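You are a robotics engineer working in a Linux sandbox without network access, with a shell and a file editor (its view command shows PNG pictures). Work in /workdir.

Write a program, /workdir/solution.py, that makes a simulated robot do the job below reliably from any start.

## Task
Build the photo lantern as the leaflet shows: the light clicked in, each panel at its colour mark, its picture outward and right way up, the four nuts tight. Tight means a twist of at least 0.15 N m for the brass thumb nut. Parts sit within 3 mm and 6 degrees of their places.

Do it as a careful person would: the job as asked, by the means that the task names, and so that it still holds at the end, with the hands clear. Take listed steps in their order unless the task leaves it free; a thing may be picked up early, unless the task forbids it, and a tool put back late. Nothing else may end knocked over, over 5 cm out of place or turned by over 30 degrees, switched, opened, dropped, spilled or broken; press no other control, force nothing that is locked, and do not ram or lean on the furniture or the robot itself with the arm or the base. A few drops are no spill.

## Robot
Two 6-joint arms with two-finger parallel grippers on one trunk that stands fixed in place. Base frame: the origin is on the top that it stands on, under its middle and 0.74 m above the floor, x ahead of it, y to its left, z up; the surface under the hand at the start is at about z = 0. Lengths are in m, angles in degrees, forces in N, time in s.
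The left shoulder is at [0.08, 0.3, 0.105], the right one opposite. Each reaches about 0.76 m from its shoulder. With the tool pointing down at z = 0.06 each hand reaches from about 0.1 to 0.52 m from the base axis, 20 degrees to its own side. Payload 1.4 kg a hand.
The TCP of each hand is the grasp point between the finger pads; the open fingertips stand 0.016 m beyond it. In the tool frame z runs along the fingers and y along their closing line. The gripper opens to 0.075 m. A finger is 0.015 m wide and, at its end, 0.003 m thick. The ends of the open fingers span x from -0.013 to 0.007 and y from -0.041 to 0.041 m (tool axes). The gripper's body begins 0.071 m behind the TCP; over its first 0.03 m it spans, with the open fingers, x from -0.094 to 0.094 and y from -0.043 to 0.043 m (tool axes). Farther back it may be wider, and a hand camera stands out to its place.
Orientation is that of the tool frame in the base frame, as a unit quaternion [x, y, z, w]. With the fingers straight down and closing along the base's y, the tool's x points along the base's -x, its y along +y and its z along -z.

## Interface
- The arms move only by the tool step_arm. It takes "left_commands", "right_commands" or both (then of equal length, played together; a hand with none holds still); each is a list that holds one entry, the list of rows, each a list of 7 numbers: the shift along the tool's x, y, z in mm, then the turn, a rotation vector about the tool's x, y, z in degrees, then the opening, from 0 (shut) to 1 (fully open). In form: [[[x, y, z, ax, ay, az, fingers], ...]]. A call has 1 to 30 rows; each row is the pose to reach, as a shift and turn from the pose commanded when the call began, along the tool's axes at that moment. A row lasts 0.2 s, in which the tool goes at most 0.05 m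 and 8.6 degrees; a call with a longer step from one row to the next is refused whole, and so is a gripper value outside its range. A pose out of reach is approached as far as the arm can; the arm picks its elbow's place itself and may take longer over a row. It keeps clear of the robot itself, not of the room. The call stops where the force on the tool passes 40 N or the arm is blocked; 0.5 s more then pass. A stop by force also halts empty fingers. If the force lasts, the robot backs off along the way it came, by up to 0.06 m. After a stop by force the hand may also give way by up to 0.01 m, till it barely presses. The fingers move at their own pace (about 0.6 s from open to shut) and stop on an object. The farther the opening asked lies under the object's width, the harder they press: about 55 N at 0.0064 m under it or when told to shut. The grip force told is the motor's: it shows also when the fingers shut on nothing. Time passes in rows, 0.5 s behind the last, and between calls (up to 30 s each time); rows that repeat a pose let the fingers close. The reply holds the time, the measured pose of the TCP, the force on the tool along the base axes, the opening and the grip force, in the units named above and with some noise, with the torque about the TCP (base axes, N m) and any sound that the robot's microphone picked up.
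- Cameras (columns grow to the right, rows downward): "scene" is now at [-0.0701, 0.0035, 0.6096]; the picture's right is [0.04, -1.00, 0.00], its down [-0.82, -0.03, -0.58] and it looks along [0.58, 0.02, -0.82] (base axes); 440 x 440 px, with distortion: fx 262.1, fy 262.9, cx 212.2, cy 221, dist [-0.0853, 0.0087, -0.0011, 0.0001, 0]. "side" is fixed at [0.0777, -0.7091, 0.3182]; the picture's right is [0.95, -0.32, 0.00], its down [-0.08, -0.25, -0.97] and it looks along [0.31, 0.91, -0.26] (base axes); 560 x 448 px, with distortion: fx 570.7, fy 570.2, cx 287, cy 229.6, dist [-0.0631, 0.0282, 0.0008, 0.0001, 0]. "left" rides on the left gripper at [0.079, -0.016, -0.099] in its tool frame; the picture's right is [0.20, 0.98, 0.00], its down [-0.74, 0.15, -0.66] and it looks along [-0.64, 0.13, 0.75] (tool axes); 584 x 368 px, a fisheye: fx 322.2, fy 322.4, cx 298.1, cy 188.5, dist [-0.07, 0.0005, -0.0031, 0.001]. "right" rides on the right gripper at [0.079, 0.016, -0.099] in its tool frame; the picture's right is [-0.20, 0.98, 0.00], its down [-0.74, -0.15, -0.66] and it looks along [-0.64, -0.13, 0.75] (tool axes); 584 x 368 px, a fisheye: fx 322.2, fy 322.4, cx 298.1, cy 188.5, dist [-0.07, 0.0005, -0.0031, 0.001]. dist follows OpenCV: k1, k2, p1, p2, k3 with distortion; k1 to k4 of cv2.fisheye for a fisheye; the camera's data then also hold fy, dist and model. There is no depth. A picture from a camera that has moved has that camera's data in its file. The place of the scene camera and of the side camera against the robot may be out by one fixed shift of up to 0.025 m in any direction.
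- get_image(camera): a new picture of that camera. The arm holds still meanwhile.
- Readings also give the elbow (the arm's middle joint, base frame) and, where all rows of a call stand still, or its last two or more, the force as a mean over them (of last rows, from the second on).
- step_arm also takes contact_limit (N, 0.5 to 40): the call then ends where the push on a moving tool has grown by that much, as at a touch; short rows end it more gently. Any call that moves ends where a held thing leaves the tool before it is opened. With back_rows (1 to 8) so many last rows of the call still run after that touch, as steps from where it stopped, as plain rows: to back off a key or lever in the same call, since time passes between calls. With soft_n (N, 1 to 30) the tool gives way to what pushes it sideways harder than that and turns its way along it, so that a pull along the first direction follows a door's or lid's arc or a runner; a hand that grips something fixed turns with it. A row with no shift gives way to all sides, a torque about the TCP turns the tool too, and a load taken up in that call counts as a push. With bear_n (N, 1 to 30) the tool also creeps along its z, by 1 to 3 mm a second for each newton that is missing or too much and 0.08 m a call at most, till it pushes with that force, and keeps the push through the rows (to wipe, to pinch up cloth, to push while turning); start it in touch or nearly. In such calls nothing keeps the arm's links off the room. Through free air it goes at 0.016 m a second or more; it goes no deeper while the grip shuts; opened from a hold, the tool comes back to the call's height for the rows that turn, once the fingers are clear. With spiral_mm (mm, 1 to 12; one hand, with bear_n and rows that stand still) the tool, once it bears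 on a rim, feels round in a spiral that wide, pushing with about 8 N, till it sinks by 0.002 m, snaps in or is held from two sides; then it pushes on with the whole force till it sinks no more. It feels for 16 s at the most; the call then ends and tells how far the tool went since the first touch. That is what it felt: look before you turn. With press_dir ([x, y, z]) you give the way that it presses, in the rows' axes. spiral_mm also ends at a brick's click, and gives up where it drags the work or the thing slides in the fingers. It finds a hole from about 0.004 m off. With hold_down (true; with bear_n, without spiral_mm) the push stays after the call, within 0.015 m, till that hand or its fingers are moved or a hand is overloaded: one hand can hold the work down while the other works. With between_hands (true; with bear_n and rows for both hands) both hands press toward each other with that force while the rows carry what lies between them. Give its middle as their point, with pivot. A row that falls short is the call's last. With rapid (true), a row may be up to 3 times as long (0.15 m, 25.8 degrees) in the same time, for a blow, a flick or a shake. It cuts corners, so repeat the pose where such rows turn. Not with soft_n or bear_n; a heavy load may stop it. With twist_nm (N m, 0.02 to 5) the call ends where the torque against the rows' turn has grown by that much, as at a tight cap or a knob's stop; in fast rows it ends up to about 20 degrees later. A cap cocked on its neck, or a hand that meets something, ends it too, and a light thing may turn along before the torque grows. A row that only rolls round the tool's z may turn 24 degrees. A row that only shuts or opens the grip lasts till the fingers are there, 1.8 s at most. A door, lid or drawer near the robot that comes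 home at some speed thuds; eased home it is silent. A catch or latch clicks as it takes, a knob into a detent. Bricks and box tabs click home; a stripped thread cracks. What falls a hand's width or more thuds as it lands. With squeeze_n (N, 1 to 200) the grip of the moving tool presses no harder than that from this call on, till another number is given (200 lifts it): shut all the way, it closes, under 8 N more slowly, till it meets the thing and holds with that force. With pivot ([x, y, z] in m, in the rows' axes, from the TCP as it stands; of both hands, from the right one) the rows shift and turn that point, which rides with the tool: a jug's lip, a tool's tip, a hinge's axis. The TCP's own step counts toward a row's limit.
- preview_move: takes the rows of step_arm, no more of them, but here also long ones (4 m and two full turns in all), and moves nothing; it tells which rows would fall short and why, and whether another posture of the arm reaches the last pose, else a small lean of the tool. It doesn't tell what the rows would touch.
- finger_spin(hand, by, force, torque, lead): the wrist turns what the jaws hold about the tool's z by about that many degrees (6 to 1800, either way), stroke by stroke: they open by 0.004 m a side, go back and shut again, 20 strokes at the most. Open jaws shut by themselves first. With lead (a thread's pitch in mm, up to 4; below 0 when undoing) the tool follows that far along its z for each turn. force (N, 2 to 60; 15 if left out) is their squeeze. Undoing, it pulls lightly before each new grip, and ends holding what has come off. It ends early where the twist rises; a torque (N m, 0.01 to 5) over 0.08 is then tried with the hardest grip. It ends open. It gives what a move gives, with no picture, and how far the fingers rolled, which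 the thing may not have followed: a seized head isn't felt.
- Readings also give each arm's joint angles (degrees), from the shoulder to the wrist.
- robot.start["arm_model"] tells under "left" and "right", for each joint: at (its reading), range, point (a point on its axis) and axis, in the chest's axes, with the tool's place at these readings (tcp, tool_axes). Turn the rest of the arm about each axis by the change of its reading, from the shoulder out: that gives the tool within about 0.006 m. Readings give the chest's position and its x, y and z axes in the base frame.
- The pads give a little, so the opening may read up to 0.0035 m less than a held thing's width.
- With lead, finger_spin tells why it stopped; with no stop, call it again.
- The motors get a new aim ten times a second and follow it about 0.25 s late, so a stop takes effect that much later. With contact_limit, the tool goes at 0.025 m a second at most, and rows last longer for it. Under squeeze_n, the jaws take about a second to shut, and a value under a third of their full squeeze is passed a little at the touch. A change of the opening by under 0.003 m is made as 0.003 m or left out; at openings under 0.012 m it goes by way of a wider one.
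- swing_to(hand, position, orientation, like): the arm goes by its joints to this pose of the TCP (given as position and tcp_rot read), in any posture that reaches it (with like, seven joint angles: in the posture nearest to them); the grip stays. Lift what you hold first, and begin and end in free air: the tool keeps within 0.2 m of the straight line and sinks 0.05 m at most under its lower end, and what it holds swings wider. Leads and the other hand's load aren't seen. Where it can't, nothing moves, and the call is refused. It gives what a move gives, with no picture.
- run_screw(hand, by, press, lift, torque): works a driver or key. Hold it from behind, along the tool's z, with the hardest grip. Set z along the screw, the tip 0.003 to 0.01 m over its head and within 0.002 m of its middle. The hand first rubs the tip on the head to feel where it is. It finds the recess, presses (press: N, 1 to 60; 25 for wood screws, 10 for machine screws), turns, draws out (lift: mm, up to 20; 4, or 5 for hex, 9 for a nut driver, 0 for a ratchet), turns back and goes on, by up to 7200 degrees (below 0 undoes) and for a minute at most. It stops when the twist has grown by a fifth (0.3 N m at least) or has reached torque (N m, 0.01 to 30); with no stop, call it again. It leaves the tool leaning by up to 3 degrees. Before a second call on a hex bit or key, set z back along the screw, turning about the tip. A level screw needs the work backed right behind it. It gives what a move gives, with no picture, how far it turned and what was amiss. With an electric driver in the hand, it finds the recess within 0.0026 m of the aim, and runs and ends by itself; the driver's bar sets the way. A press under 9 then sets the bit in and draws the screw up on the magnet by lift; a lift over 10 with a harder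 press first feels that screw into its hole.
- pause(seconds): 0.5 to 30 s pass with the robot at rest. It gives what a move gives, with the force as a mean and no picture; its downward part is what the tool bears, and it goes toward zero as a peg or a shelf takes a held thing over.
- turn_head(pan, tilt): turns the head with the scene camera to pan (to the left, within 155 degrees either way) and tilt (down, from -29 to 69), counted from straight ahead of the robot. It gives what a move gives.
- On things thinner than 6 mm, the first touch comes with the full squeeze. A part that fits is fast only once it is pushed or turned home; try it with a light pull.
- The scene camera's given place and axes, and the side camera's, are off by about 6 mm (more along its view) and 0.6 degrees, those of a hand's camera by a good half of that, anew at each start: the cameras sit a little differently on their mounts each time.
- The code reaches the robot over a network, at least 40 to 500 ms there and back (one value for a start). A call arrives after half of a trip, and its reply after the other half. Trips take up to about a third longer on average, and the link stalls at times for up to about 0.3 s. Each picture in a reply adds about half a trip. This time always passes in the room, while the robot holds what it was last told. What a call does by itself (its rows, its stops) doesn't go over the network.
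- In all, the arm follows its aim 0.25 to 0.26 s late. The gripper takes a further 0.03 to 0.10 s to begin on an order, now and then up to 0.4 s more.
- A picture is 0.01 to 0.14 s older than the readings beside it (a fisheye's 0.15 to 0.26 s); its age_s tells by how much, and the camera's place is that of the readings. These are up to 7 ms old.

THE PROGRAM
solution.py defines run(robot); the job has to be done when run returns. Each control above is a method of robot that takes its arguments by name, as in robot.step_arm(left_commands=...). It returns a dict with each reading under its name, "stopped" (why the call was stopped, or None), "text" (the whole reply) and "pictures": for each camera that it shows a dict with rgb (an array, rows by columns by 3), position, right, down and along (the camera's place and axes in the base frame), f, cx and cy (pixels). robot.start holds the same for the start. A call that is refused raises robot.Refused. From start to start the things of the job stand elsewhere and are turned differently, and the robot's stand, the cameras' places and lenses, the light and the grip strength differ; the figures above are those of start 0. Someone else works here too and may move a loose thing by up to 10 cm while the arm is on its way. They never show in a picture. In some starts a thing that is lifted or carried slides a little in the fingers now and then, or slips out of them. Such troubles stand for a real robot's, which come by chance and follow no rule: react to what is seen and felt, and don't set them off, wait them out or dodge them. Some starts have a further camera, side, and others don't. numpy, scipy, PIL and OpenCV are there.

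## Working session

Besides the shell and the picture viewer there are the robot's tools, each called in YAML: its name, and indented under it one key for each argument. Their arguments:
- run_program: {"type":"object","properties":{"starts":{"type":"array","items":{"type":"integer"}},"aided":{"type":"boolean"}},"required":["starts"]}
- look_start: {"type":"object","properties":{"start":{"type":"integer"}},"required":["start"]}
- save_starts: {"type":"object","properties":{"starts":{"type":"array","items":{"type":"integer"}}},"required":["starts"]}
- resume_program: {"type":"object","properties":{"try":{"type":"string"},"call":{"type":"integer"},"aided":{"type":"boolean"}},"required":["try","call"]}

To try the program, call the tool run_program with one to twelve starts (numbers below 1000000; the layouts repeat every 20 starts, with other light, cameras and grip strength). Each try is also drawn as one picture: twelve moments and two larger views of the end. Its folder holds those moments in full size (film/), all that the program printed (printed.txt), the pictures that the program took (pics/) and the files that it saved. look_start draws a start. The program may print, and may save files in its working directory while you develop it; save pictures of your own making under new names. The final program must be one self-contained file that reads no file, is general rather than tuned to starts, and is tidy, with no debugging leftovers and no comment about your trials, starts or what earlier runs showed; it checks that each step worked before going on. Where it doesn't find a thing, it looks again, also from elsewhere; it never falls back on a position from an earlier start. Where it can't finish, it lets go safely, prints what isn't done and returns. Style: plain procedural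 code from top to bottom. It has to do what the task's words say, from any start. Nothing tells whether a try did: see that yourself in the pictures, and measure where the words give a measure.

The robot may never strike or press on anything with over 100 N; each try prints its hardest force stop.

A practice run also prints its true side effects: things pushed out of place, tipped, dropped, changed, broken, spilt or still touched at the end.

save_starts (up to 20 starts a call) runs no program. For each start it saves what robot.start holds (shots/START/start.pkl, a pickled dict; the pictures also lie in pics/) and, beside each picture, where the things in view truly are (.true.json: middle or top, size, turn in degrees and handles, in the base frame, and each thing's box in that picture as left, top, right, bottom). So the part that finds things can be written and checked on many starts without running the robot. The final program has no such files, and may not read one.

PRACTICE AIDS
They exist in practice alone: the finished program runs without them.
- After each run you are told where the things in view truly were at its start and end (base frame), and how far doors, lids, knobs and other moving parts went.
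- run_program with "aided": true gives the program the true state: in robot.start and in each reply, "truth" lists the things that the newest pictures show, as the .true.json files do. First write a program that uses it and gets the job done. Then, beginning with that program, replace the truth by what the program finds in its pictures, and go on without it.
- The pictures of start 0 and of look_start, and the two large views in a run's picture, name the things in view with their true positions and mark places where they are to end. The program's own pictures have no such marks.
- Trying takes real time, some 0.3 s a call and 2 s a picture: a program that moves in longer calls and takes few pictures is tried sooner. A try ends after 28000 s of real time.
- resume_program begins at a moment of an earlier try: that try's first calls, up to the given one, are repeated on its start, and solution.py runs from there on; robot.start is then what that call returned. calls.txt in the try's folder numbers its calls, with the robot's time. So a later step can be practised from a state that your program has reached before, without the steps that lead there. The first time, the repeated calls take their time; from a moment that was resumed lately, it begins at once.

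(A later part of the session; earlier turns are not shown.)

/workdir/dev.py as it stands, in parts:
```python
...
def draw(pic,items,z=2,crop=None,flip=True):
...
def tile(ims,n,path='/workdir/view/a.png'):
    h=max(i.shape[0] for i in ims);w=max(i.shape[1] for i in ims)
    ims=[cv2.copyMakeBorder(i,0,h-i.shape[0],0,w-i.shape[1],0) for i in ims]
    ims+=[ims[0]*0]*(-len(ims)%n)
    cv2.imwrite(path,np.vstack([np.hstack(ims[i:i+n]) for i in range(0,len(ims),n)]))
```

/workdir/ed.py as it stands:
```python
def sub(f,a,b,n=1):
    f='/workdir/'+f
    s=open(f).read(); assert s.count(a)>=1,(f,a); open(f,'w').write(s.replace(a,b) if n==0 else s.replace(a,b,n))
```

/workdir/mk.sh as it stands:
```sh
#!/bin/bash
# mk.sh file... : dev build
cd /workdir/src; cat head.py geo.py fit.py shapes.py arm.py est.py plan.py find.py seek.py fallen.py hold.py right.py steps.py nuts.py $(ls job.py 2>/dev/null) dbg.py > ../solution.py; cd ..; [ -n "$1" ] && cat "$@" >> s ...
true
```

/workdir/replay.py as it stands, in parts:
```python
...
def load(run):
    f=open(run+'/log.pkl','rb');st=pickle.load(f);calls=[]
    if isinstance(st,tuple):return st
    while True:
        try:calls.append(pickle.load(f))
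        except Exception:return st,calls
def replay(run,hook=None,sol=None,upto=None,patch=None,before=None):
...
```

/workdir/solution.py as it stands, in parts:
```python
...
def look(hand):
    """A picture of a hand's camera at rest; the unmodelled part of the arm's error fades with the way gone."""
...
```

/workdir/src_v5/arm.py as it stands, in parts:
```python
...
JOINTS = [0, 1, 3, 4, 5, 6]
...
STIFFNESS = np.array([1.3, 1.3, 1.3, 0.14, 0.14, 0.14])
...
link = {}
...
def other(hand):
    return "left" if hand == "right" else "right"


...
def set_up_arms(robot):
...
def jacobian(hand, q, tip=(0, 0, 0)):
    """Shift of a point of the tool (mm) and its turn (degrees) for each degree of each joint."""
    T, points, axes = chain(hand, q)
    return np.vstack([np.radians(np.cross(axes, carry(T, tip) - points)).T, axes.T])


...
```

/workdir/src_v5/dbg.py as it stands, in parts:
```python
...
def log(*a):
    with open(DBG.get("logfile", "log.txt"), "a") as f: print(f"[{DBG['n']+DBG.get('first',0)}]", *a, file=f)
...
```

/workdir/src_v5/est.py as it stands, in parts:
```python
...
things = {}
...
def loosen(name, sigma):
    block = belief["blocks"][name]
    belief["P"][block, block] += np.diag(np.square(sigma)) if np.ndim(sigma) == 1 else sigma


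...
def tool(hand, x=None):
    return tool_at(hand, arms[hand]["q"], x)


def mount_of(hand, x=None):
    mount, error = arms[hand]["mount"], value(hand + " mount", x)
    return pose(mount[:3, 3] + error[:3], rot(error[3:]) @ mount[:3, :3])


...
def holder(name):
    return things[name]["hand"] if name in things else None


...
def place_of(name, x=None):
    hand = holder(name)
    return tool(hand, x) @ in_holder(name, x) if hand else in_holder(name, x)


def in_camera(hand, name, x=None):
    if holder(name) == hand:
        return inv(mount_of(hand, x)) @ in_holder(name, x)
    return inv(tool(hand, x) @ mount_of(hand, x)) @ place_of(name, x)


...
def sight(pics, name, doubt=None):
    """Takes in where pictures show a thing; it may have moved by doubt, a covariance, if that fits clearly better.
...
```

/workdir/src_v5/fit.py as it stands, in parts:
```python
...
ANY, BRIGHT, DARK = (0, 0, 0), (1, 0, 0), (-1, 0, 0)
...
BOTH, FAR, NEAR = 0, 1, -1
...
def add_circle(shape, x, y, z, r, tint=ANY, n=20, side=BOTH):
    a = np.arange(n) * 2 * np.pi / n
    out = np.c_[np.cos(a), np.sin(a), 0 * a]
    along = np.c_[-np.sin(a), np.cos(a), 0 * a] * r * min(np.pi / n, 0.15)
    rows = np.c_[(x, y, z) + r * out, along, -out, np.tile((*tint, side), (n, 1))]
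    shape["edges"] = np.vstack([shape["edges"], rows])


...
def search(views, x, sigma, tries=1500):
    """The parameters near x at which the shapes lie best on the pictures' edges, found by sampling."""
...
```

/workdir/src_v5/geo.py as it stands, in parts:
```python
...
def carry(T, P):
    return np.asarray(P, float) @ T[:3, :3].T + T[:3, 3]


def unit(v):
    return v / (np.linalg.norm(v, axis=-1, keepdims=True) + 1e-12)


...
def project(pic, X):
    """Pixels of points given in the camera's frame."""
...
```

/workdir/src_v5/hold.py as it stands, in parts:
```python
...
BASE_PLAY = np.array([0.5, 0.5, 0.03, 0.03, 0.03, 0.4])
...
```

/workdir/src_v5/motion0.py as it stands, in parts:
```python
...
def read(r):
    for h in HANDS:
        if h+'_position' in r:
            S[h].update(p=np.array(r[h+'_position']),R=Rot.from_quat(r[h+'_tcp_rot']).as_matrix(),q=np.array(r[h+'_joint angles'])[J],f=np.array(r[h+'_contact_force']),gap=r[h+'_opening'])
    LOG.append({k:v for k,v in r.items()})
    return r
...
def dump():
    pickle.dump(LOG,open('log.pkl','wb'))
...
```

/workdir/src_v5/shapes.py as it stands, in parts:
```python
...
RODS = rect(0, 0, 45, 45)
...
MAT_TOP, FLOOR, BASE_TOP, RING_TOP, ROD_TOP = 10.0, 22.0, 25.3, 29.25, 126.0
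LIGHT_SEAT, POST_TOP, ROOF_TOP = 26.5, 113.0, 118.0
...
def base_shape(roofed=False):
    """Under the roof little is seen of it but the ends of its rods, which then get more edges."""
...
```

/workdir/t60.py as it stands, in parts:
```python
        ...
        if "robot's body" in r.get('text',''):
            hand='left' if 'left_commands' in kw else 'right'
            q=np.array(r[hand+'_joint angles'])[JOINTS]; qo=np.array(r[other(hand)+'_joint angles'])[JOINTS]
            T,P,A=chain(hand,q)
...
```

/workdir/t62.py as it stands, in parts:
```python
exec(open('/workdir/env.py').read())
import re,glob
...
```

View /workdir/view/a.png

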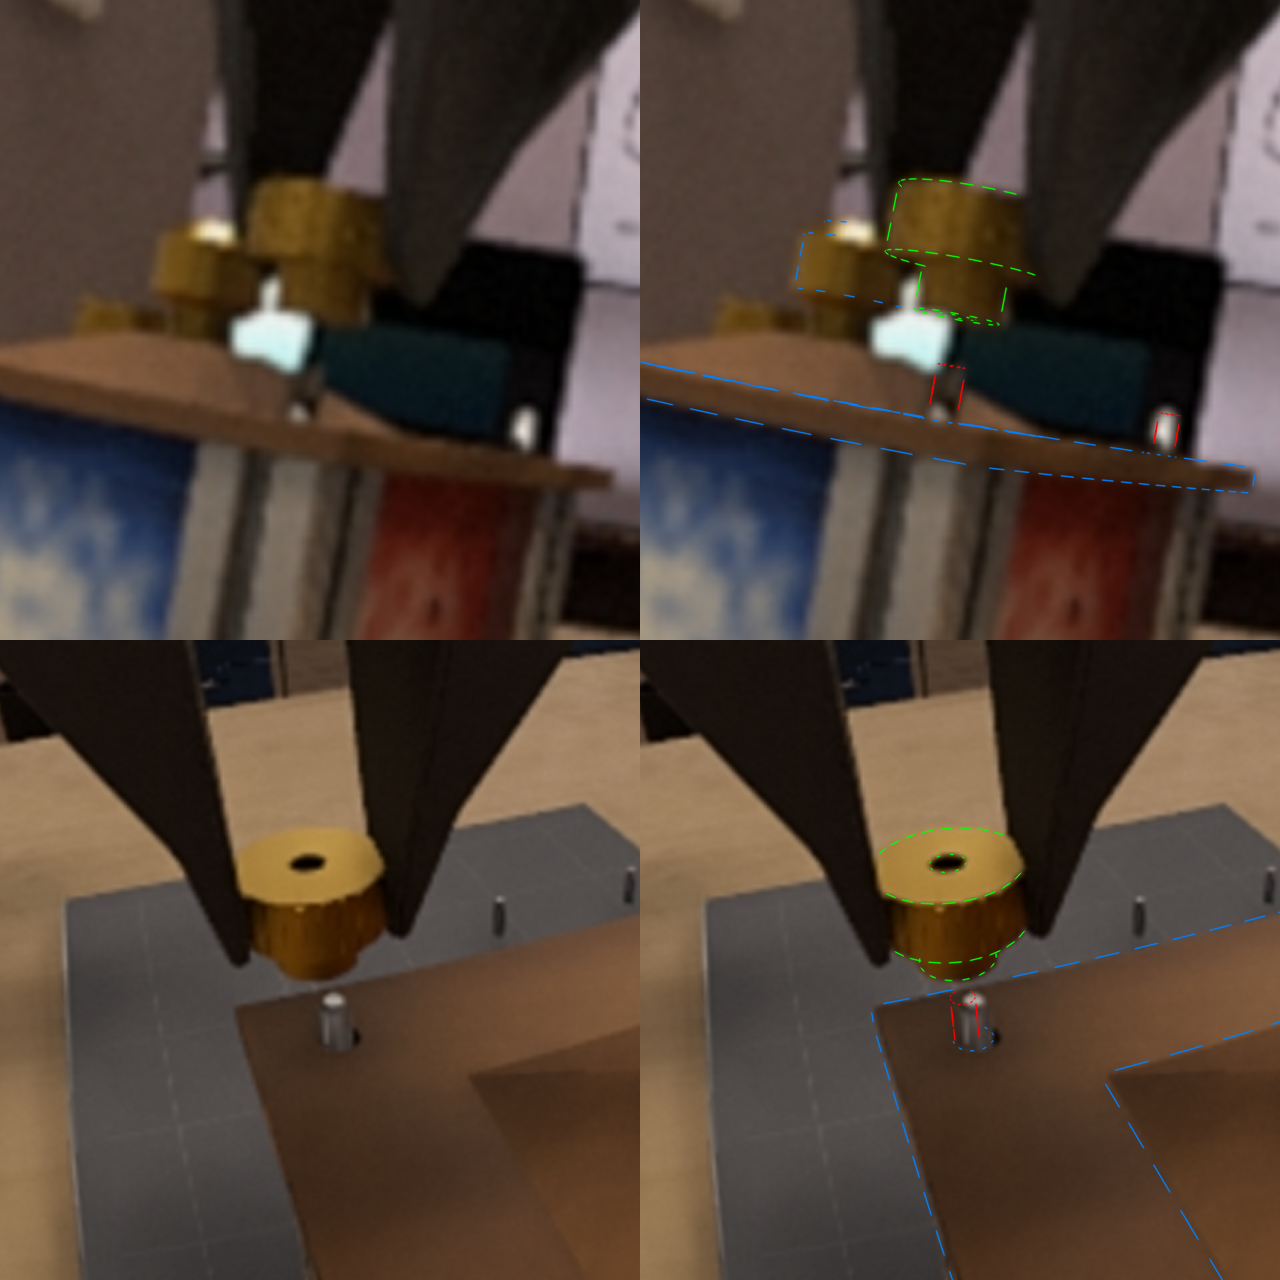

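```bash
cd /workdir; python3 - <<'E'
import glob,re,collections
for b in ('021','024'):
  S=collections.defaultdict(list); base=collections.Counter()
  for f in sorted(glob.glob(f'runs/{b}_*/log.txt')):
    n=0;txt=open(f).read()
    for l in txt.splitlines():
        if ' depth ' in l: n+=1
        m=re.search(r'CHECKPOINT ([a-z]+)',l)
        if m: S[m[1]].append(n); n=0
    part=txt[txt.find('CHECKPOINT roof'):]
    for m in re.finditer(r'sight (\w) base (ok|BAD) (\S+) (\d+)',part): base[m[2],min(int(m[4])//6*6,24)]+=1
  for k,v in S.items(): print(b,k,sorted(collections.Counter(v).items()))
  print(sorted(base.items()))
E
sed -n 1,302p src/fit.py
```

```text
021 kit [(0, 12)]
021 light [(1, 11)]
021 post [(1, 44)]
021 panel [(1, 40)]
021 roof [(1, 10)]
021 nut [(0, 39), (1, 24), (2, 10), (3, 4), (7, 1)]
[(('BAD', 6), 22), (('BAD', 12), 13), (('BAD', 18), 16), (('BAD', 24), 18), (('ok', 12), 69), (('ok', 18), 60), (('ok', 24), 267)]
024 kit [(0, 12)]
024 light [(1, 12)]
024 post [(1, 48)]
024 panel [(1, 47), (2, 1)]
024 roof [(1, 10), (2, 2)]
024 nut [(1, 32), (2, 10), (3, 3), (5, 1), (53, 1)]
[(('BAD', 0), 3), (('BAD', 6), 41), (('BAD', 12), 15), (('BAD', 18), 18), (('BAD', 24), 22), (('ok', 12), 80), (('ok', 18), 112), (('ok', 24), 321)]
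# ---------------------------------------------------------------- shapes and edge fitting

# Expected change of colour (brightness, red against blue, green) from outside to inside an edge.
ANY, BRIGHT, DARK = (0, 0, 0), (1, 0, 0), (-1, 0, 0)
WARM, COOL = (0.6, 0.8, 0), (-0.6, -0.8, 0)
# An edge may count only where it lies on the far or on the near side of its body.
BOTH, FAR, NEAR = 0, 1, -1
GAMMA = 2.0
TINTS = {"red": (-0.2, 0.4, -0.9), "green": (0, -0.6, 0.8), "blue": (0, -1, 0), "yellow": (0.4, 0.7, 0.6)}


def new_shape():
    """Edge pieces (middle, half length, way inward, tint, side), barrels, domes, convex solids and points on them."""
    return {"edges": np.zeros((0, 13)), "barrels": [], "domes": [], "solids": [], "points": np.zeros((0, 3))}


def add_line(shape, a, b, inward=(0, 0, 0), tint=ANY, step=5.0, side=BOTH, margin=0.7):
    a, b = np.array(a, float), np.array(b, float)
    along = unit(b - a)
    length = np.linalg.norm(b - a) - 2 * margin
    n = max(1, round(length / step))
    rows = [[*(a + along * (margin + length * (k + 0.5) / n)), *(along * length / n / 2), *inward, *tint, side]
            for k in range(n)]
    shape["edges"] = np.vstack([shape["edges"], rows])


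def add_outline(shape, corners, z, tint=ANY, step=5.0, side=BOTH):
    """A level outline whose corners run anticlockwise."""
    for a, b in zip(corners, np.roll(corners, -1, 0)):
        inward = unit(np.array([a[1] - b[1], b[0] - a[0], 0.0]))
        add_line(shape, (*a, z), (*b, z), inward, tint, step, side)


def add_circle(shape, x, y, z, r, tint=ANY, n=20, side=BOTH):
    a = np.arange(n) * 2 * np.pi / n
    out = np.c_[np.cos(a), np.sin(a), 0 * a]
    along = np.c_[-np.sin(a), np.cos(a), 0 * a] * r * min(np.pi / n, 0.15)
    rows = np.c_[(x, y, z) + r * out, along, -out, np.tile((*tint, side), (n, 1))]
    shape["edges"] = np.vstack([shape["edges"], rows])


def add_solid(shape, corners):
    corners = np.array(corners, float)
    hull = ConvexHull(corners)
    shape["solids"].append(hull.equations[np.unique(hull.equations.round(4), axis=0, return_index=True)[1]])
    points = [corners[hull.vertices]]
    for a, b in {tuple(sorted(face[[k - 1, k]])) for face in hull.simplices for k in range(3)}:
        length = np.linalg.norm(corners[a] - corners[b])
        if length < 160:
            points.append(np.linspace(corners[a], corners[b], int(length / 5) + 2))
    points = np.vstack(points)
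    points = points[np.unique((points / 4).round(), axis=0, return_index=True)[1]]
    shape["points"] = np.vstack([shape["points"], corners[hull.vertices], points])
    shape["centre"] = (shape["points"].min(0) + shape["points"].max(0)) / 2
    shape["radius"] = np.linalg.norm(shape["points"] - shape["centre"], axis=1).max()


def add_block(shape, corners, z0, z1):
    add_solid(shape, [(*c, z) for c in corners for z in (z0, z1)])


def add_barrel(shape, x, y, z0, z1, r, tint=ANY, thin=False):
    """An upright cylinder; a thin one is measured by both its sides at once."""
    shape["barrels"].append((x, y, z0, z1, r, tint, thin))
    add_block(shape, ring(x, y, r, 8 if thin else 16), z0, z1)


def add_box(shape, corners, z0, z1, tint=ANY, step=6.0):
    """A block whose edges count wherever they make its silhouette."""
    low, high = (np.c_[corners, np.full(4, z)] for z in (z0, z1))
    for face in [low, high] + [np.array([low[k - 1], low[k], high[k], high[k - 1]]) for k in range(4)]:
        for k in range(4):
            add_line(shape, face[k - 1], face[k], unit(face[k - 2] - face[k - 1]), tint, step, FAR)
    add_block(shape, corners, z0, z1)


def ring(x, y, r, n=16):
    a = np.arange(n) * 2 * np.pi / n
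    return np.c_[x + r * np.cos(a), y + r * np.sin(a)]


def rect(x, y, dx, dy):
    return np.array([(x + dx, y + dy), (x - dx, y + dy), (x - dx, y - dy), (x + dx, y - dy)], float)


def pieces(shape, eye):
    """All edge pieces as seen from eye, each with its half width if it is a thin barrel."""
    E = shape["edges"]
    E = E[((eye - E[:, :3]) * E[:, 6:9]).sum(1) * E[:, 12] >= 0]
    rows = [np.c_[E[:, :12], np.zeros(len(E))]]
    for x, y, z0, z1, r, tint, thin in shape["barrels"]:
        d = max(np.hypot(eye[0] - x, eye[1] - y), r * 1.01)
        toward = np.array([eye[0] - x, eye[1] - y, 0]) / d
        side = np.array([-toward[1], toward[0], 0])
        n = max(1, round((z1 - z0 - 1.4) / 4))
        half = (z1 - z0 - 1.4) / n / 2
        for k in range(n):
            middle = np.array([x, y, z0 + 0.7 + half * (2 * k + 1)])
            if thin:
                rows.append([[*middle, 0, 0, half, *side, *tint, r]])
                continue
            for sign in (1, -1):
                out = toward * r / d + sign * side * np.sqrt(1 - (r / d) ** 2)
                rows.append([[*(middle + r * out), 0, 0, half, *-out, *tint, 0]])
    for z, r, height in shape["domes"]:
        size = np.array([r, r, height])
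        far = (eye - (0, 0, z)) / size
        across = unit(np.cross(far, (0, 0, 1)))
        up = np.cross(across, unit(far))
        for a in np.linspace(-1.3, 1.3, 11):
            out = far / (far @ far) + (np.cos(a) * up + np.sin(a) * across) * np.sqrt(1 - 1 / (far @ far))
            along = (np.cos(a) * across - np.sin(a) * up) * size * 0.12
            rows.append([[*((0, 0, z) + out * size), *along, *-unit(out / size), *ANY, 0]])
    return np.vstack(rows)


def hidden(points, blockers, margin=0.0, skip=0.0):
    """Which points (camera frame) lie behind a solid of the (shape, pose in the camera) blockers."""
    out = np.zeros(len(points), bool)
    far = np.linalg.norm(points, axis=1)
    for shape, T in blockers:
        eye = inv(T)[:3, 3]
        ways = (points / far[:, None]) @ T[:3, :3]
        for planes in shape["solids"]:
            height = planes[:, :3] @ eye + planes[:, 3] - margin
            slope = ways @ planes[:, :3].T
            cut = -height / np.where(np.abs(slope) < 1e-9, 1e-9, slope)
            enter = np.where(slope <= -1e-9, cut, 0).max(1)
            leave = np.where(slope > -1e-9, cut, 1e9).min(1)
            out |= (enter < leave) & (enter < far - skip)
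    return out


def in_picture(pic, uv, border=4):
    rows, columns = pic["rgb"].shape[:2]
    inside = (uv[:, 0] > border) & (uv[:, 0] < columns - 1 - border)
    inside &= (uv[:, 1] > border) & (uv[:, 1] < rows - 1 - border)
    return inside & (np.hypot(uv[:, 0] - pic["cx"], uv[:, 1] - pic["cy"]) < 315)


def visible_pieces(pic, shape, T, blockers):
    E = pieces(shape, inv(T)[:3, 3])
    X = carry(T, E[:, :3])
    keep = in_picture(pic, project(pic, X)) & (X[:, 2] > 10)
    E, X = E[keep], X[keep]
    thin = E[:, 12] > 0
    keep = ~hidden(X, blockers, margin=1.2, skip=4.0)
    keep[~thin] &= ~hidden(X[~thin], [(shape, T)], margin=-0.15)
    keep[thin] &= ~hidden(X[thin], [(shape, T)], margin=-0.15, skip=14.0)
    return E[keep]


def colours(pic):
    """The picture's light as brightness, red against blue, and green against both."""
    if "colours" not in pic:
        mix = np.array([[0.58, 0.58, 0.58], [0.9, 0, -0.9], [-0.55, 1.1, -0.55]], np.float32)
        pic["colours"] = cv2.transform((pic["rgb"].astype(np.float32) / 255) ** GAMMA, mix)
    return pic["colours"]


def contrast_gain(light):
    """Scales a step of light at this brightness so that shade and full light count alike."""
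    level = (np.maximum(light, 0) / 1.74 + 0.002) ** (1 / GAMMA)
    return 255 / GAMMA * level ** (1 - GAMMA) * 150 / (444 * level + 50)


def piece_geometry(pic, E, T):
    """Pixel, half length, inward normal and half width of each piece in the picture."""
    uv = project(pic, carry(T, E[:, :3]))
    along = project(pic, carry(T, E[:, :3] + E[:, 3:6])) - uv
    normal = unit(along)[:, ::-1] * (1, -1)
    inward = ((project(pic, carry(T, E[:, :3] + E[:, 6:9] * 0.5)) - uv) * normal).sum(1) * 2
    normal[inward < 0] *= -1
    return uv, along, normal, np.abs(inward) * E[:, 12]


def edge_profiles(pic, E, T, reach):
    """How strong an edge each piece finds at every half pixel along its normal."""
    uv, along, normal, width = piece_geometry(pic, E, T)
    offsets = np.arange(-2 * reach, 2 * reach + 1) * 0.5
    kernel = np.arange(-5, 6) * np.exp(-np.arange(-5, 6) ** 2 / 5.0)
    kernel = (kernel / np.abs(kernel).sum() * 2).astype(np.float32)[None]
    wide = np.arange(-2 * reach - 5, 2 * reach + 6) * 0.5

    def strength(rows, shift, sign):
        line = uv[rows, None] + normal[rows, None] * (wide[None] + shift[:, None])[..., None]
        profile = sum(sample(colours(pic), line + along[rows, None] * k) for k in (-0.8, -0.4, 0, 0.4, 0.8)) / 5
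        slope = cv2.filter2D(profile, -1, kernel)[:, 5:-5] * sign
        tint = E[rows, None, 9:12]
        value = np.where(tint.any(2), np.maximum((slope * tint).sum(2), 0), np.linalg.norm(slope, axis=2))
        return value * contrast_gain(profile[..., 0].mean(1, keepdims=True))

    out = strength(np.arange(len(E)), -width, 1)
    thin = np.nonzero(width > 0)[0]
    if len(thin):
        out[thin] = np.sqrt(out[thin] * strength(thin, width[thin], -1))
    return uv, normal, offsets, out


def find_edges(pic, E, T, reach):
    """For each piece: the edge's pixel, its normal, and how far it can be trusted (0 to 1)."""
    uv, normal, offsets, g = edge_profiles(pic, E, T, reach)
    left, middle, right = g[:, :-2], g[:, 1:-1], g[:, 2:]
    score = np.where((middle > left) & (middle >= right), middle / (middle + 25), 0)
    score *= np.exp(-0.7 * (offsets[1:-1] / reach) ** 2)
    best = score.argmax(1)
    rows = np.arange(len(E))
    a, b, c = left[rows, best], middle[rows, best], right[rows, best]
    shift = offsets[best + 1] + 0.25 * (a - c) / np.minimum(a - 2 * b + c, -1e-6)
    trust = np.clip((b - 4) / 12, 0, 1) * (score[rows, best] > 0)
    return uv + normal * np.where(trust > 0, shift, 0)[:, None], normal, trust


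def edge_maps(pic, blur):
    """Edge strength (0 to 1) across eight directions, spread over blur pixels."""
    key = ("maps", blur)
    if key not in pic:
        if "slopes" not in pic:
            image = cv2.GaussianBlur(colours(pic), (0, 0), 1.0)
            scale = contrast_gain(cv2.blur(image[..., 0], (9, 9)))[..., None] / 3
            dx, dy = cv2.Sobel(image, -1, 1, 0) * scale, cv2.Sobel(image, -1, 0, 1) * scale
            size = np.sqrt((dx * dx + dy * dy).sum(2))
            way = 0.5 * np.arctan2(2 * (dx * dy).sum(2), (dx * dx - dy * dy).sum(2))
            size = np.maximum(size - 4, 0)
            pic["slopes"] = [size / (size + 15) * np.cos(way - k * np.pi / 8) ** 8 for k in range(8)]
        pic[key] = np.array([cv2.GaussianBlur(m, (0, 0), blur) - 0.7 * cv2.GaussianBlur(m, (0, 0), 2 * blur + 3)
                             for m in pic["slopes"]], np.float32)
    return pic[key]


def search(views, x, sigma, tries=1500):
    """The parameters near x at which the shapes lie best on the pictures' edges, found by sampling."""
    n = len(x)
    parts = []
    for pic, shape, place, blockers in views:
        E = visible_pieces(pic, shape, place(x), blockers)
        if len(E):
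            E = E[:: len(E) // 260 + 1]
            uv, _, normal, _ = piece_geometry(pic, E, place(x))
            moves = np.array([(project(pic, carry(place(x + d * 0.1), E[:, :3])) - uv) * 10
                              for d in np.diag(sigma)], np.float32)
            way = np.round(np.arctan2(normal[:, 1], normal[:, 0]) * 8 / np.pi).astype(int) % 8
            parts.append((pic, uv.astype(np.float32), moves, way))
    if not parts:
        return x
    reach = max(np.sqrt((m ** 2).sum((0, 2)).mean()) for _, _, m, _ in parts)
    chance = np.random.default_rng(0)
    seeds = np.zeros((1, n))
    spread = 1.1
    for blur in [b for b in (6.0, 3.0) if reach > 2 * b] + [1.5, 1.0]:
        draws = chance.standard_normal((tries, n)) * spread * chance.uniform(0.3, 1.2, (tries, 1))
        guesses = np.vstack([seeds, seeds[chance.integers(len(seeds), size=tries)] + draws]).astype(np.float32)
        score = -0.002 * (guesses ** 2).sum(1) / blur
        for pic, uv, moves, way in parts:
            maps = edge_maps(pic, blur)
            at = uv + np.tensordot(guesses, moves, 1) + 0.5
            column = np.clip(at[..., 0], 0, maps.shape[2] - 1).astype(int)
            row = np.clip(at[..., 1], 0, maps.shape[1] - 1).astype(int)
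            score += maps[way, row, column].sum(1) / sum(len(p[1]) for p in parts)
        seeds = guesses[np.argsort(-score)[:12]]
        spread = min(spread * 0.6, 1.2 * blur / reach)
    return x + seeds[0] * sigma


def fit(views, sigma, start=None, reaches=(4, 3, 2), wide=False):
    """Fits parameters x, each expected within its sigma of zero, so that shapes lie on edges.

    A view is (picture, shape, place, blockers), where place(x) is the shape's pose in the camera.
    Returns x, its covariance, the share of edge pieces found and their number."""
    sigma = np.array(sigma, float)
    x = np.zeros(len(sigma)) if start is None else np.array(start, float)
    if wide:
        x = search(views, x, sigma)
    prior = np.diag(sigma ** -2.0)
    stiffness, share, count = prior, 0.0, 0
    for reach in reaches:
        marks = []
        for pic, shape, place, blockers in views:
            E = visible_pieces(pic, shape, place(x), blockers)
            if len(E):
                marks.append((pic, E[:, :3], place, *find_edges(pic, E, place(x), reach)))
        if not marks:
            break
        trust = np.concatenate([m[5] for m in marks])

        def misses(y):
            return np.concatenate([((project(pic, carry(place(y), P)) - uv) * normal).sum(1)
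                                   for pic, P, place, uv, normal, _ in marks])

        first = misses(x)
        slope = np.array([(misses(x + d * 0.01) - first) / (d.sum() * 0.01) for d in np.diag(sigma)]).T
        step = np.zeros(len(x))
        for scale in np.geomspace(reach / 2, max(0.45, reach / 5), 6):
            weight = trust / (1 + ((first + slope @ step) / scale) ** 2) ** 2 / 0.7 ** 2
            stiffness = slope.T @ (slope * weight[:, None]) + prior
            step = -np.linalg.solve(stiffness, slope.T @ (weight * first) + prior @ x)
        x = x + step
        found = (np.abs(first + slope @ step) < 0.9) & (trust > 0.15)
        share, count = found.mean(), int(found.sum())
    return x, np.linalg.inv(stiffness), share, count
```

```bash
cd /workdir; cat > t68.py <<'E'
exec(open('/workdir/env.py').read())
import replay,glob,re
for run in sorted(glob.glob('runs/024_*')):
    st,calls=replay.load(run)
    class R: start=st
    set_up_arms(R); txt=open(run+'/log.txt').read(); txt=txt[txt.find('CHECKPOINT roof'):]
    D=[(int(m[1]),np.array(m[2].split(),float)) for m in re.finditer(r'\[(\d+)\] +depth \[([^\]]*)\]',txt)]
    k=0
    for (n0,a),(n,b) in zip(D,D[1:]):
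        if n==n0+1 and b[2]>-1.5 and k<2:
            k+=1; kw,r=calls[n-1][1:]; h='left' if 'left_commands' in kw else 'right'
            J=jacobian(h,np.array(r[h+'_joint angles'])[JOINTS],(-8,0,20))[:3]; C=J@np.diag(1/STIFFNESS)@J.T
            print(run[-3:],n,h,'after wiggle',b,'predicted',(7*C[:,2]/C[2,2])[:2])
E
OMP_NUM_THREADS=1 python3 t68.py
```

```text
109 554 right after wiggle [ 1.65  1.99 -0.53] predicted [2.51 3.56]
109 655 right after wiggle [ 0.73  2.46 -0.18] predicted [1.34 3.84]
110 507 right after wiggle [1.41 2.37 0.19] predicted [2.53 3.22]
110 517 right after wiggle [1.14 2.31 0.21] predicted [2.59 3.25]
```

```bash
cd /workdir; mkdir -p dumps; cat > t69.py <<'E'
"""dumps the state before the last look ahead of each nut's first sink"""
import sys,pickle,os,copy,numpy as np,replay
run=os.path.abspath(sys.argv[1]); st,calls=replay.load(run); tag=run[-12:]
for cp,k in (('roof',10),('nut0',11),('nut1',12),('nut2',13)):
    g={}; f=run+'/solution.py'; exec(compile(open(f).read(),f,'exec'),g); g['DBG']['logfile']='/dev/null'; g['DBG']['hook']=lambda *a:None
    if not os.path.exists(f'{run}/cp_{cp}.pkl'): continue
    class R:
        start=st;Refused=ValueError
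        def __getattr__(s,k):
            def call(**kw):
                c=calls[R.i];R.i+=1
                if c[0]!=k: raise replay.End()
                return c[2]
            return call
    rec=g['Recorder'](R()); g['restore'](rec,f'{run}/cp_{cp}.pkl'); R.i=g['DBG']['first']
    ob=g['observe']; seq=[]; look=g['look']
    def observe(hands,*names,doubt=None):
        if names and g['holder'](names[0]) and len(hands)==2:
            pics=[look(h) for h in hands]; it=iter(pics); tr=[o for o in calls[R.i-1][2]['truth']+calls[R.i-2][2]['truth']+calls[R.i-3][2]['truth']]
            seq.append(copy.deepcopy(dict(pics=pics,names=names,doubt=doubt,truth=tr,n=R.i,kit=g['link']['kit'],**{k:g[k] for k in('belief','things','arms')})))
            g['look']=lambda h:next(it); r=ob(hands,*names,doubt=doubt); g['look']=look
            if len(seq)==2: pickle.dump(seq[1],open(f'/workdir/dumps/{tag}_{k}.pkl','wb')); raise replay.End()
            return r
        return ob(hands,*names,doubt=doubt)
    g['observe']=observe
    try: g['insist'](*g['leaflet']({})[k][1:])
    except (replay.End,IndexError): pass
E
export OMP_NUM_THREADS=1; time (ls -d runs/024_* | timeout 570 xargs -P2 -n1 python3 t69.py); ls dumps | wc -l
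```

```text
47Traceback (most recent call last):
  File "/workdir/t69.py", line 26, in <module>
    try: g['insist'](*g['leaflet']({})[k][1:])
         ~~~~~~~~~~~^^^^^^^^^^^^^^^^^^^^^^^^^^
  File "/workdir/runs/024_start101/solution.py", line 2723, in insist
    place(name, goal, fit, attempt > 0)
    ~~~~~^^^^^^^^^^^^^^^^^^^^^^^^^^^^^^
  File "/workdir/runs/024_start101/solution.py", line 2711, in place
    fit(name, goal)
    ~~~^^^^^^^^^^^^
  File "/workdir/runs/024_start101/solution.py", line 2614, in set_nut
    take(name, lambda start: [(hand, grip(KNURL, yaw, lean), pose((*rod, ROOF_TOP), turn(bearing(hand, rod) + end - yaw)))
    ~~~~^^^^^^^^^^^^^^^^^^^^^^^^^^^^^^^^^^^^^^^^^^^^^^^^^^^^^^^^^^^^^^^^^^^^^^^^^^^^^^^^^^^^^^^^^^^^^^^^^^^^^^^^^^^^^^^^^^
                              for lean in (24, 30, 18, 36, 42, 12) for hand in nearest_hands(start[:3, 3])
                              ^^^^^^^^^^^^^^^^^^^^^^^^^^^^^^^^^^^^^^^^^^^^^^^^^^^^^^^^^^^^^^^^^^^^^^^^^^^^
                              for end in (25, 0, 55) for yaw in bearing(hand, start[:3, 3]) + ASIDE - rvec(start)[2]],
                              ^^^^^^^^^^^^^^^^^^^^^^^^^^^^^^^^^^^^^^^^^^^^^^^^^^^^^^^^^^^^^^^^^^^^^^^^^^^^^^^^^^^^^^^^
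         entry + CARRY, (*LANTERN, "room"))
         ^^^^^^^^^^^^^^^^^^^^^^^^^^^^^^^^^^
  File "/workdir/runs/024_start101/solution.py", line 2230, in take
    return pick(hand, name, G)
  File "/workdir/runs/024_start101/solution.py", line 1957, in pick
    glide(hand, place_of(name) @ G, 5)
    ~~~~~^^^^^^^^^^^^^^^^^^^^^^^^^^^^^
  File "/workdir/runs/024_start101/solution.py", line 1172, in glide
    follow(hand, straight_path(hand, T, step), jaws)
    ~~~~~~^^^^^^^^^^^^^^^^^^^^^^^^^^^^^^^^^^^^^^^^^^
  File "/workdir/runs/024_start101/solution.py", line 788, in follow
    play(hand, in_rows(hand, arms[hand]["aim"], lead_along(hand, path + path[-1:])), jaws)
    ~~~~^^^^^^^^^^^^^^^^^^^^^^^^^^^^^^^^^^^^^^^^^^^^^^^^^^^^^^^^^^^^^^^^^^^^^^^^^^^^^^^^^^
  File "/workdir/runs/024_start101/solution.py", line 757, in play
    raise Failed("the %s arm was stopped: %s" % (hand, reply["stopped"] or "out of reach"))
Failed: the right arm was stopped: out of reach

real	4m43.181s
user	9m3.579s
sys	0m7.287s
```

```bash
cd /workdir; ./mk.sh; cat > t70.py <<'E'
"""nut against rod: estimate minus truth, over the dumps"""
exec(open('/workdir/env.py').read())
import glob,sys,dev
def load(f):
    d=pickle.load(open(f,'rb'))
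    for k in('belief','things','arms'): globals()[k].clear(); globals()[k].update(d[k])
    link['kit']=d['kit']; return d
def error(d):
    name=d['names'][0]; me=place_of(name)[:3,3]
    b=[o for o in d['truth'] if o['name']=='lantern base']; 
    n=[o for o in d['truth'] if 'nut' in o['name'] and o['centre'][2]>.131]
    if not b or not n: return np.full(2,np.nan)
    return (me-place_of('base')[:3,3])[:2]-(np.array(n[0]['centre'])-b[0]['centre'])[:2]*1000
if __name__=='__main__':
  ims=[]
  for f in sorted(glob.glob('dumps/*.pkl'))[::3]:
    d=load(f)
    for pic in d['pics']:
        T=in_camera(pic['hand'],'base'); rod=RODS[np.linalg.norm(RODS-place_of(d['names'][0])[:2,3],axis=1).argmin()]
        c=project(pic,carry(T,(*rod,122))); r=7*322/np.linalg.norm(carry(T,(*rod,122))); ims.append(dev.draw(pic,[],80/r,(c[0]-r,c[1]-r,c[0]+r,c[1]+r)))
  dev.tile([cv2.resize(i,(160,160)) for i in ims],8)
E
OMP_NUM_THREADS=1 python3 t70.py
```

```text
(no output)
```

View /workdir/view/a.png

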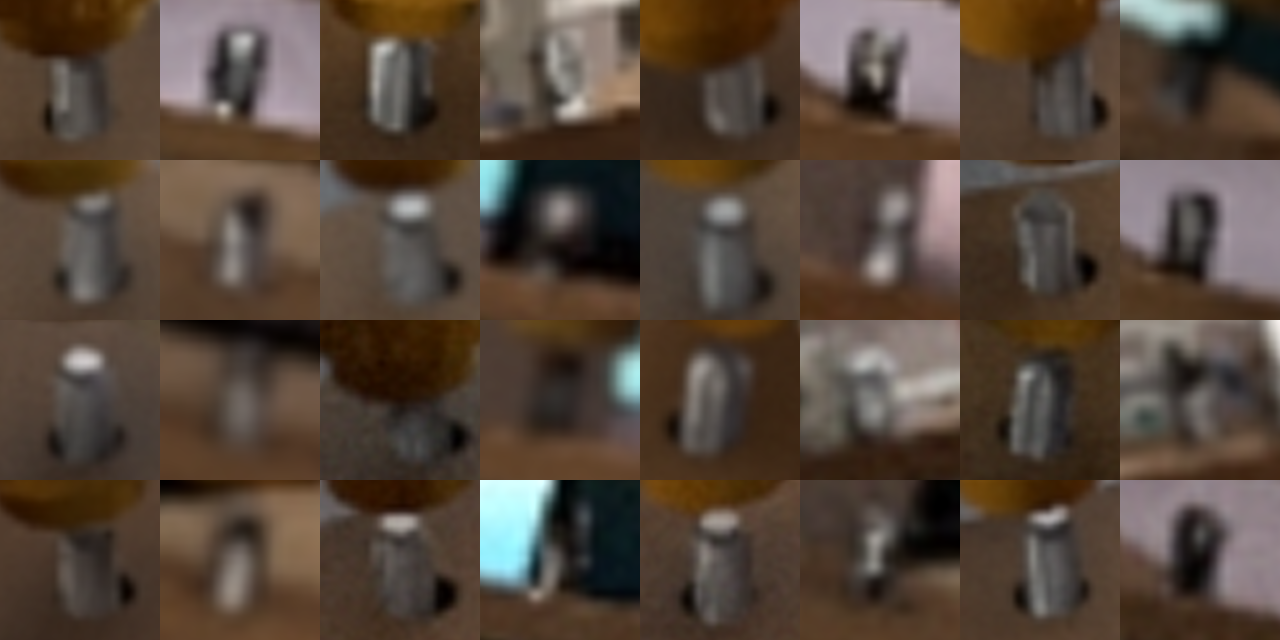

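```bash
cd /workdir; cat > t71.py <<'E'
import sys; __name__='x'; exec(open('/workdir/t70.py').read())
def variant(v):
    shape=base_shape()
    if v=='old': return base_shape(True)
    grey=(0,-1,0) if 'g' in v else ANY
    for x,y in RODS:
        if 't' in v: add_circle(shape,x,y,ROD_TOP,1.5,ANY,8,FAR)
        if 'f' in v: add_circle(shape,x,y,ROOF_TOP,2.1,grey,10,NEAR)
        shape['barrels']+=[(x,y,z,z+3,2.1,grey,False) for z in np.arange(117.5,123.1,.8)]
    return shape
for v in sys.argv[1:]:
    E=[];ok=[]
    for f in sorted(glob.glob('dumps/*.pkl')):
        d=load(f); things['base']['shape']=variant(v); name=d['names'][0]
        if 'L' in v: loosen('base',BASE_PLAY)
        for pic in d['pics']: sight([pic],'board')
        s=[sight([pic],'base') for pic in d['pics']]; ok.append(s[0] or 0)
        if 'R' in v: sight(d['pics'],'roof')
        sight(d['pics'],name,d['doubt']); E.append(error(d))
    E=np.array(E); r=np.hypot(*E.T); r=r[~np.isnan(r)]
    print(v,len(r),'mean',np.nanmean(E,0),'rms %.2f'%np.sqrt((r**2).mean()),'worst',np.sort(r)[::-1][:6],'own ok',np.mean(np.array(ok)>0).round(2),np.median(ok).round(2),flush=True)
E
export OMP_NUM_THREADS=1; (timeout 560 python3 t71.py old gtf gtfL gfL > /tmp/a.txt &); timeout 560 python3 t71.py tf gtfR gtfLR tfL; sleep 8; cat /tmp/a.txt
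```

```text
tf 47 mean [ 0.44 -0.66] rms 1.19 worst [2.84 2.2  2.16 1.82 1.64 1.63] own ok 0.74 0.65
gtfR 47 mean [ 0.4  -0.41] rms 1.01 worst [2.6  1.63 1.57 1.57 1.52 1.46] own ok 0.53 0.5
gtfLR 47 mean [ 0.4  -0.29] rms 0.94 worst [1.74 1.72 1.57 1.55 1.49 1.42] own ok 0.6 0.55
tfL 47 mean [ 0.36 -0.45] rms 1.06 worst [2.18 1.91 1.69 1.48 1.43 1.41] own ok 0.89 0.68
old 47 mean [ 0.47 -0.75] rms 1.27 worst [2.83 2.23 2.12 2.1  1.81 1.72] own ok 0.64 0.55
gtf 47 mean [ 0.47 -0.69] rms 1.23 worst [2.82 2.15 2.04 1.88 1.74 1.63] own ok 0.53 0.5
gtfL 47 mean [ 0.48 -0.54] rms 1.14 worst [2.19 2.05 1.88 1.74 1.68 1.66] own ok 0.6 0.55
gfL 47 mean [ 0.55 -0.54] rms 1.20 worst [2.19 2.12 2.11 1.88 1.74 1.7 ] own ok 0.49 0.0
```

```bash
cd /workdir; python3 - <<'E'
from ed import sub
sub('t71.py',"E.append(error(d))","E.append(error(d)); h=holder(name); a=unit(tool(h)[:2,2]); w=unit((place_of(name)[:3,3]-(tool(other(h))@mount_of(other(h)))[:3,3])[:2]); A.append([E[-1]@a,E[-1]@(-a[1],a[0]),E[-1]@w,E[-1]@(-w[1],w[0]),h=='left',[o for o in d['truth'] if 'nut' in o['name'] and o['centre'][2]>.131][0]['centre'][2]*1000-8.5-place_of(name)[2,3]])")
sub('t71.py',"E=[];ok=[]","E=[];ok=[];A=[]")
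sub('t71.py',"    print(v,","    A=np.array(A)\n    for k in(0,1):print('  ',(A[:,4]==k).sum(),A[A[:,4]==k].mean(0),A[A[:,4]==k].std(0),E[A[:,4]==k].mean(0))\n    print(v,")
sub('t71.py',"if 'L' in v: loosen('base',BASE_PLAY)","if 'L' in v: loosen('base',BASE_PLAY*v.count('L'))")
E
export OMP_NUM_THREADS=1; (timeout 560 python3 t71.py old tfLLR > /tmp/a.txt &); timeout 560 python3 t71.py tfLR tLR; sleep 4; cat /tmp/a.txt
```

```text
   39 [-0.14 -0.43  0.33  0.22  0.   -0.04] [0.61 0.56 0.63 0.58 0.   0.34] [ 0.36 -0.25]
   8 [ 0.31 -0.3  -0.47 -0.33  1.   -0.02] [1.04 0.53 0.47 1.   0.   0.43] [ 0.19 -0.52]
tfLR 47 mean [ 0.34 -0.3 ] rms 1.00 worst [1.93 1.75 1.71 1.5  1.49 1.49] own ok 0.89 0.68
   39 [-0.25 -0.45  0.43  0.18  0.   -0.05] [0.62 0.55 0.62 0.59 0.   0.35] [ 0.36 -0.37]
   8 [ 0.24 -0.31 -0.47 -0.27  1.    0.03] [1.05 0.55 0.48 1.02 0.   0.43] [ 0.13 -0.5 ]
tLR 47 mean [ 0.32 -0.39] rms 1.03 worst [1.79 1.75 1.72 1.6  1.53 1.5 ] own ok 0.83 0.68
   39 [-0.66 -0.7   0.9   0.16  0.   -0.01] [0.75 0.45 0.71 0.6  0.   0.34] [ 0.51 -0.82]
   8 [ 0.34 -0.17 -0.32 -0.38  1.    0.07] [0.87 0.51 0.45 0.85 0.   0.43] [ 0.27 -0.39]
old 47 mean [ 0.47 -0.75] rms 1.27 worst [2.83 2.23 2.12 2.1  1.81 1.72] own ok 0.64 0.55
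   39 [-0.01 -0.35  0.17  0.23  0.   -0.04] [0.63 0.74 0.69 0.72 0.   0.35] [ 0.31 -0.11]
   8 [ 0.35 -0.28 -0.46 -0.36  1.   -0.02] [1.09 0.5  0.44 1.05 0.   0.43] [ 0.23 -0.51]
tfLLR 47 mean [ 0.3  -0.18] rms 1.08 worst [2.64 2.13 1.79 1.67 1.55 1.45] own ok 0.94 0.71
```

```bash
cd /workdir && wc -l src/*.py && cat mk.sh && cat ed.py && cat fk.sh
```

```text
   188 src/arm.py
    49 src/dbg.py
   260 src/est.py
    27 src/exp1.py
    17 src/exp10.py
    25 src/exp11.py
     3 src/exp12.py
    23 src/exp2.py
    13 src/exp20.py
    26 src/exp21.py
    23 src/exp22.py
    40 src/exp3.py
    28 src/exp30.py
    22 src/exp4.py
    39 src/exp5.py
    18 src/exp6.py
    22 src/exp7.py
    63 src/exp8.py
    16 src/exp9.py
   150 src/fallen.py
   137 src/find.py
   302 src/fit.py
   100 src/geo.py
     9 src/head.py
   388 src/hold.py
   101 src/job.py
    75 src/motion0.py
   137 src/nuts.py
   263 src/plan.py
   100 src/right.py
   235 src/seek.py
   201 src/shapes.py
   210 src/steps.py
  3310 total
#!/bin/bash
# mk.sh file... : dev build
cd /workdir/src; cat head.py geo.py fit.py shapes.py arm.py est.py plan.py find.py seek.py fallen.py hold.py right.py steps.py nuts.py $(ls job.py 2>/dev/null) dbg.py > ../solution.py; cd ..; [ -n "$1" ] && cat "$@" >> solution.py
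true
def sub(f,a,b,n=1):
    f='/workdir/'+f
    s=open(f).read(); assert s.count(a)>=1,(f,a); open(f,'w').write(s.replace(a,b) if n==0 else s.replace(a,b,n))
#!/bin/bash
# fk.sh layouts...: dry runs, two at a time
export OMP_NUM_THREADS=1
printf '%s\n' "$@" | xargs -P2 -I{} sh -c "(timeout 400 python3 /workdir/fake.py {} 1 | head -2 | tr '\n' ' '; grep -E 'FAILED|grip|sweep|stand' /tmp/f{}/log.txt | sed -E 's/^\[[0-9]+\] //; s/(\.[0-9]{2})[0-9]+/\1/g; s/fingers.*//; s/grip //; s/(sweep \w+) \[ *(\S+) +(\S+) *\] \[ *(\S+).*/\1 \3 \2..\4/; s/ +/ /g' | tr '\n' '|'; echo) > /tmp/o{}.txt 2>&1"
for n in "$@"; do echo "== $n $(cat /tmp/o$n.txt)"; done
```

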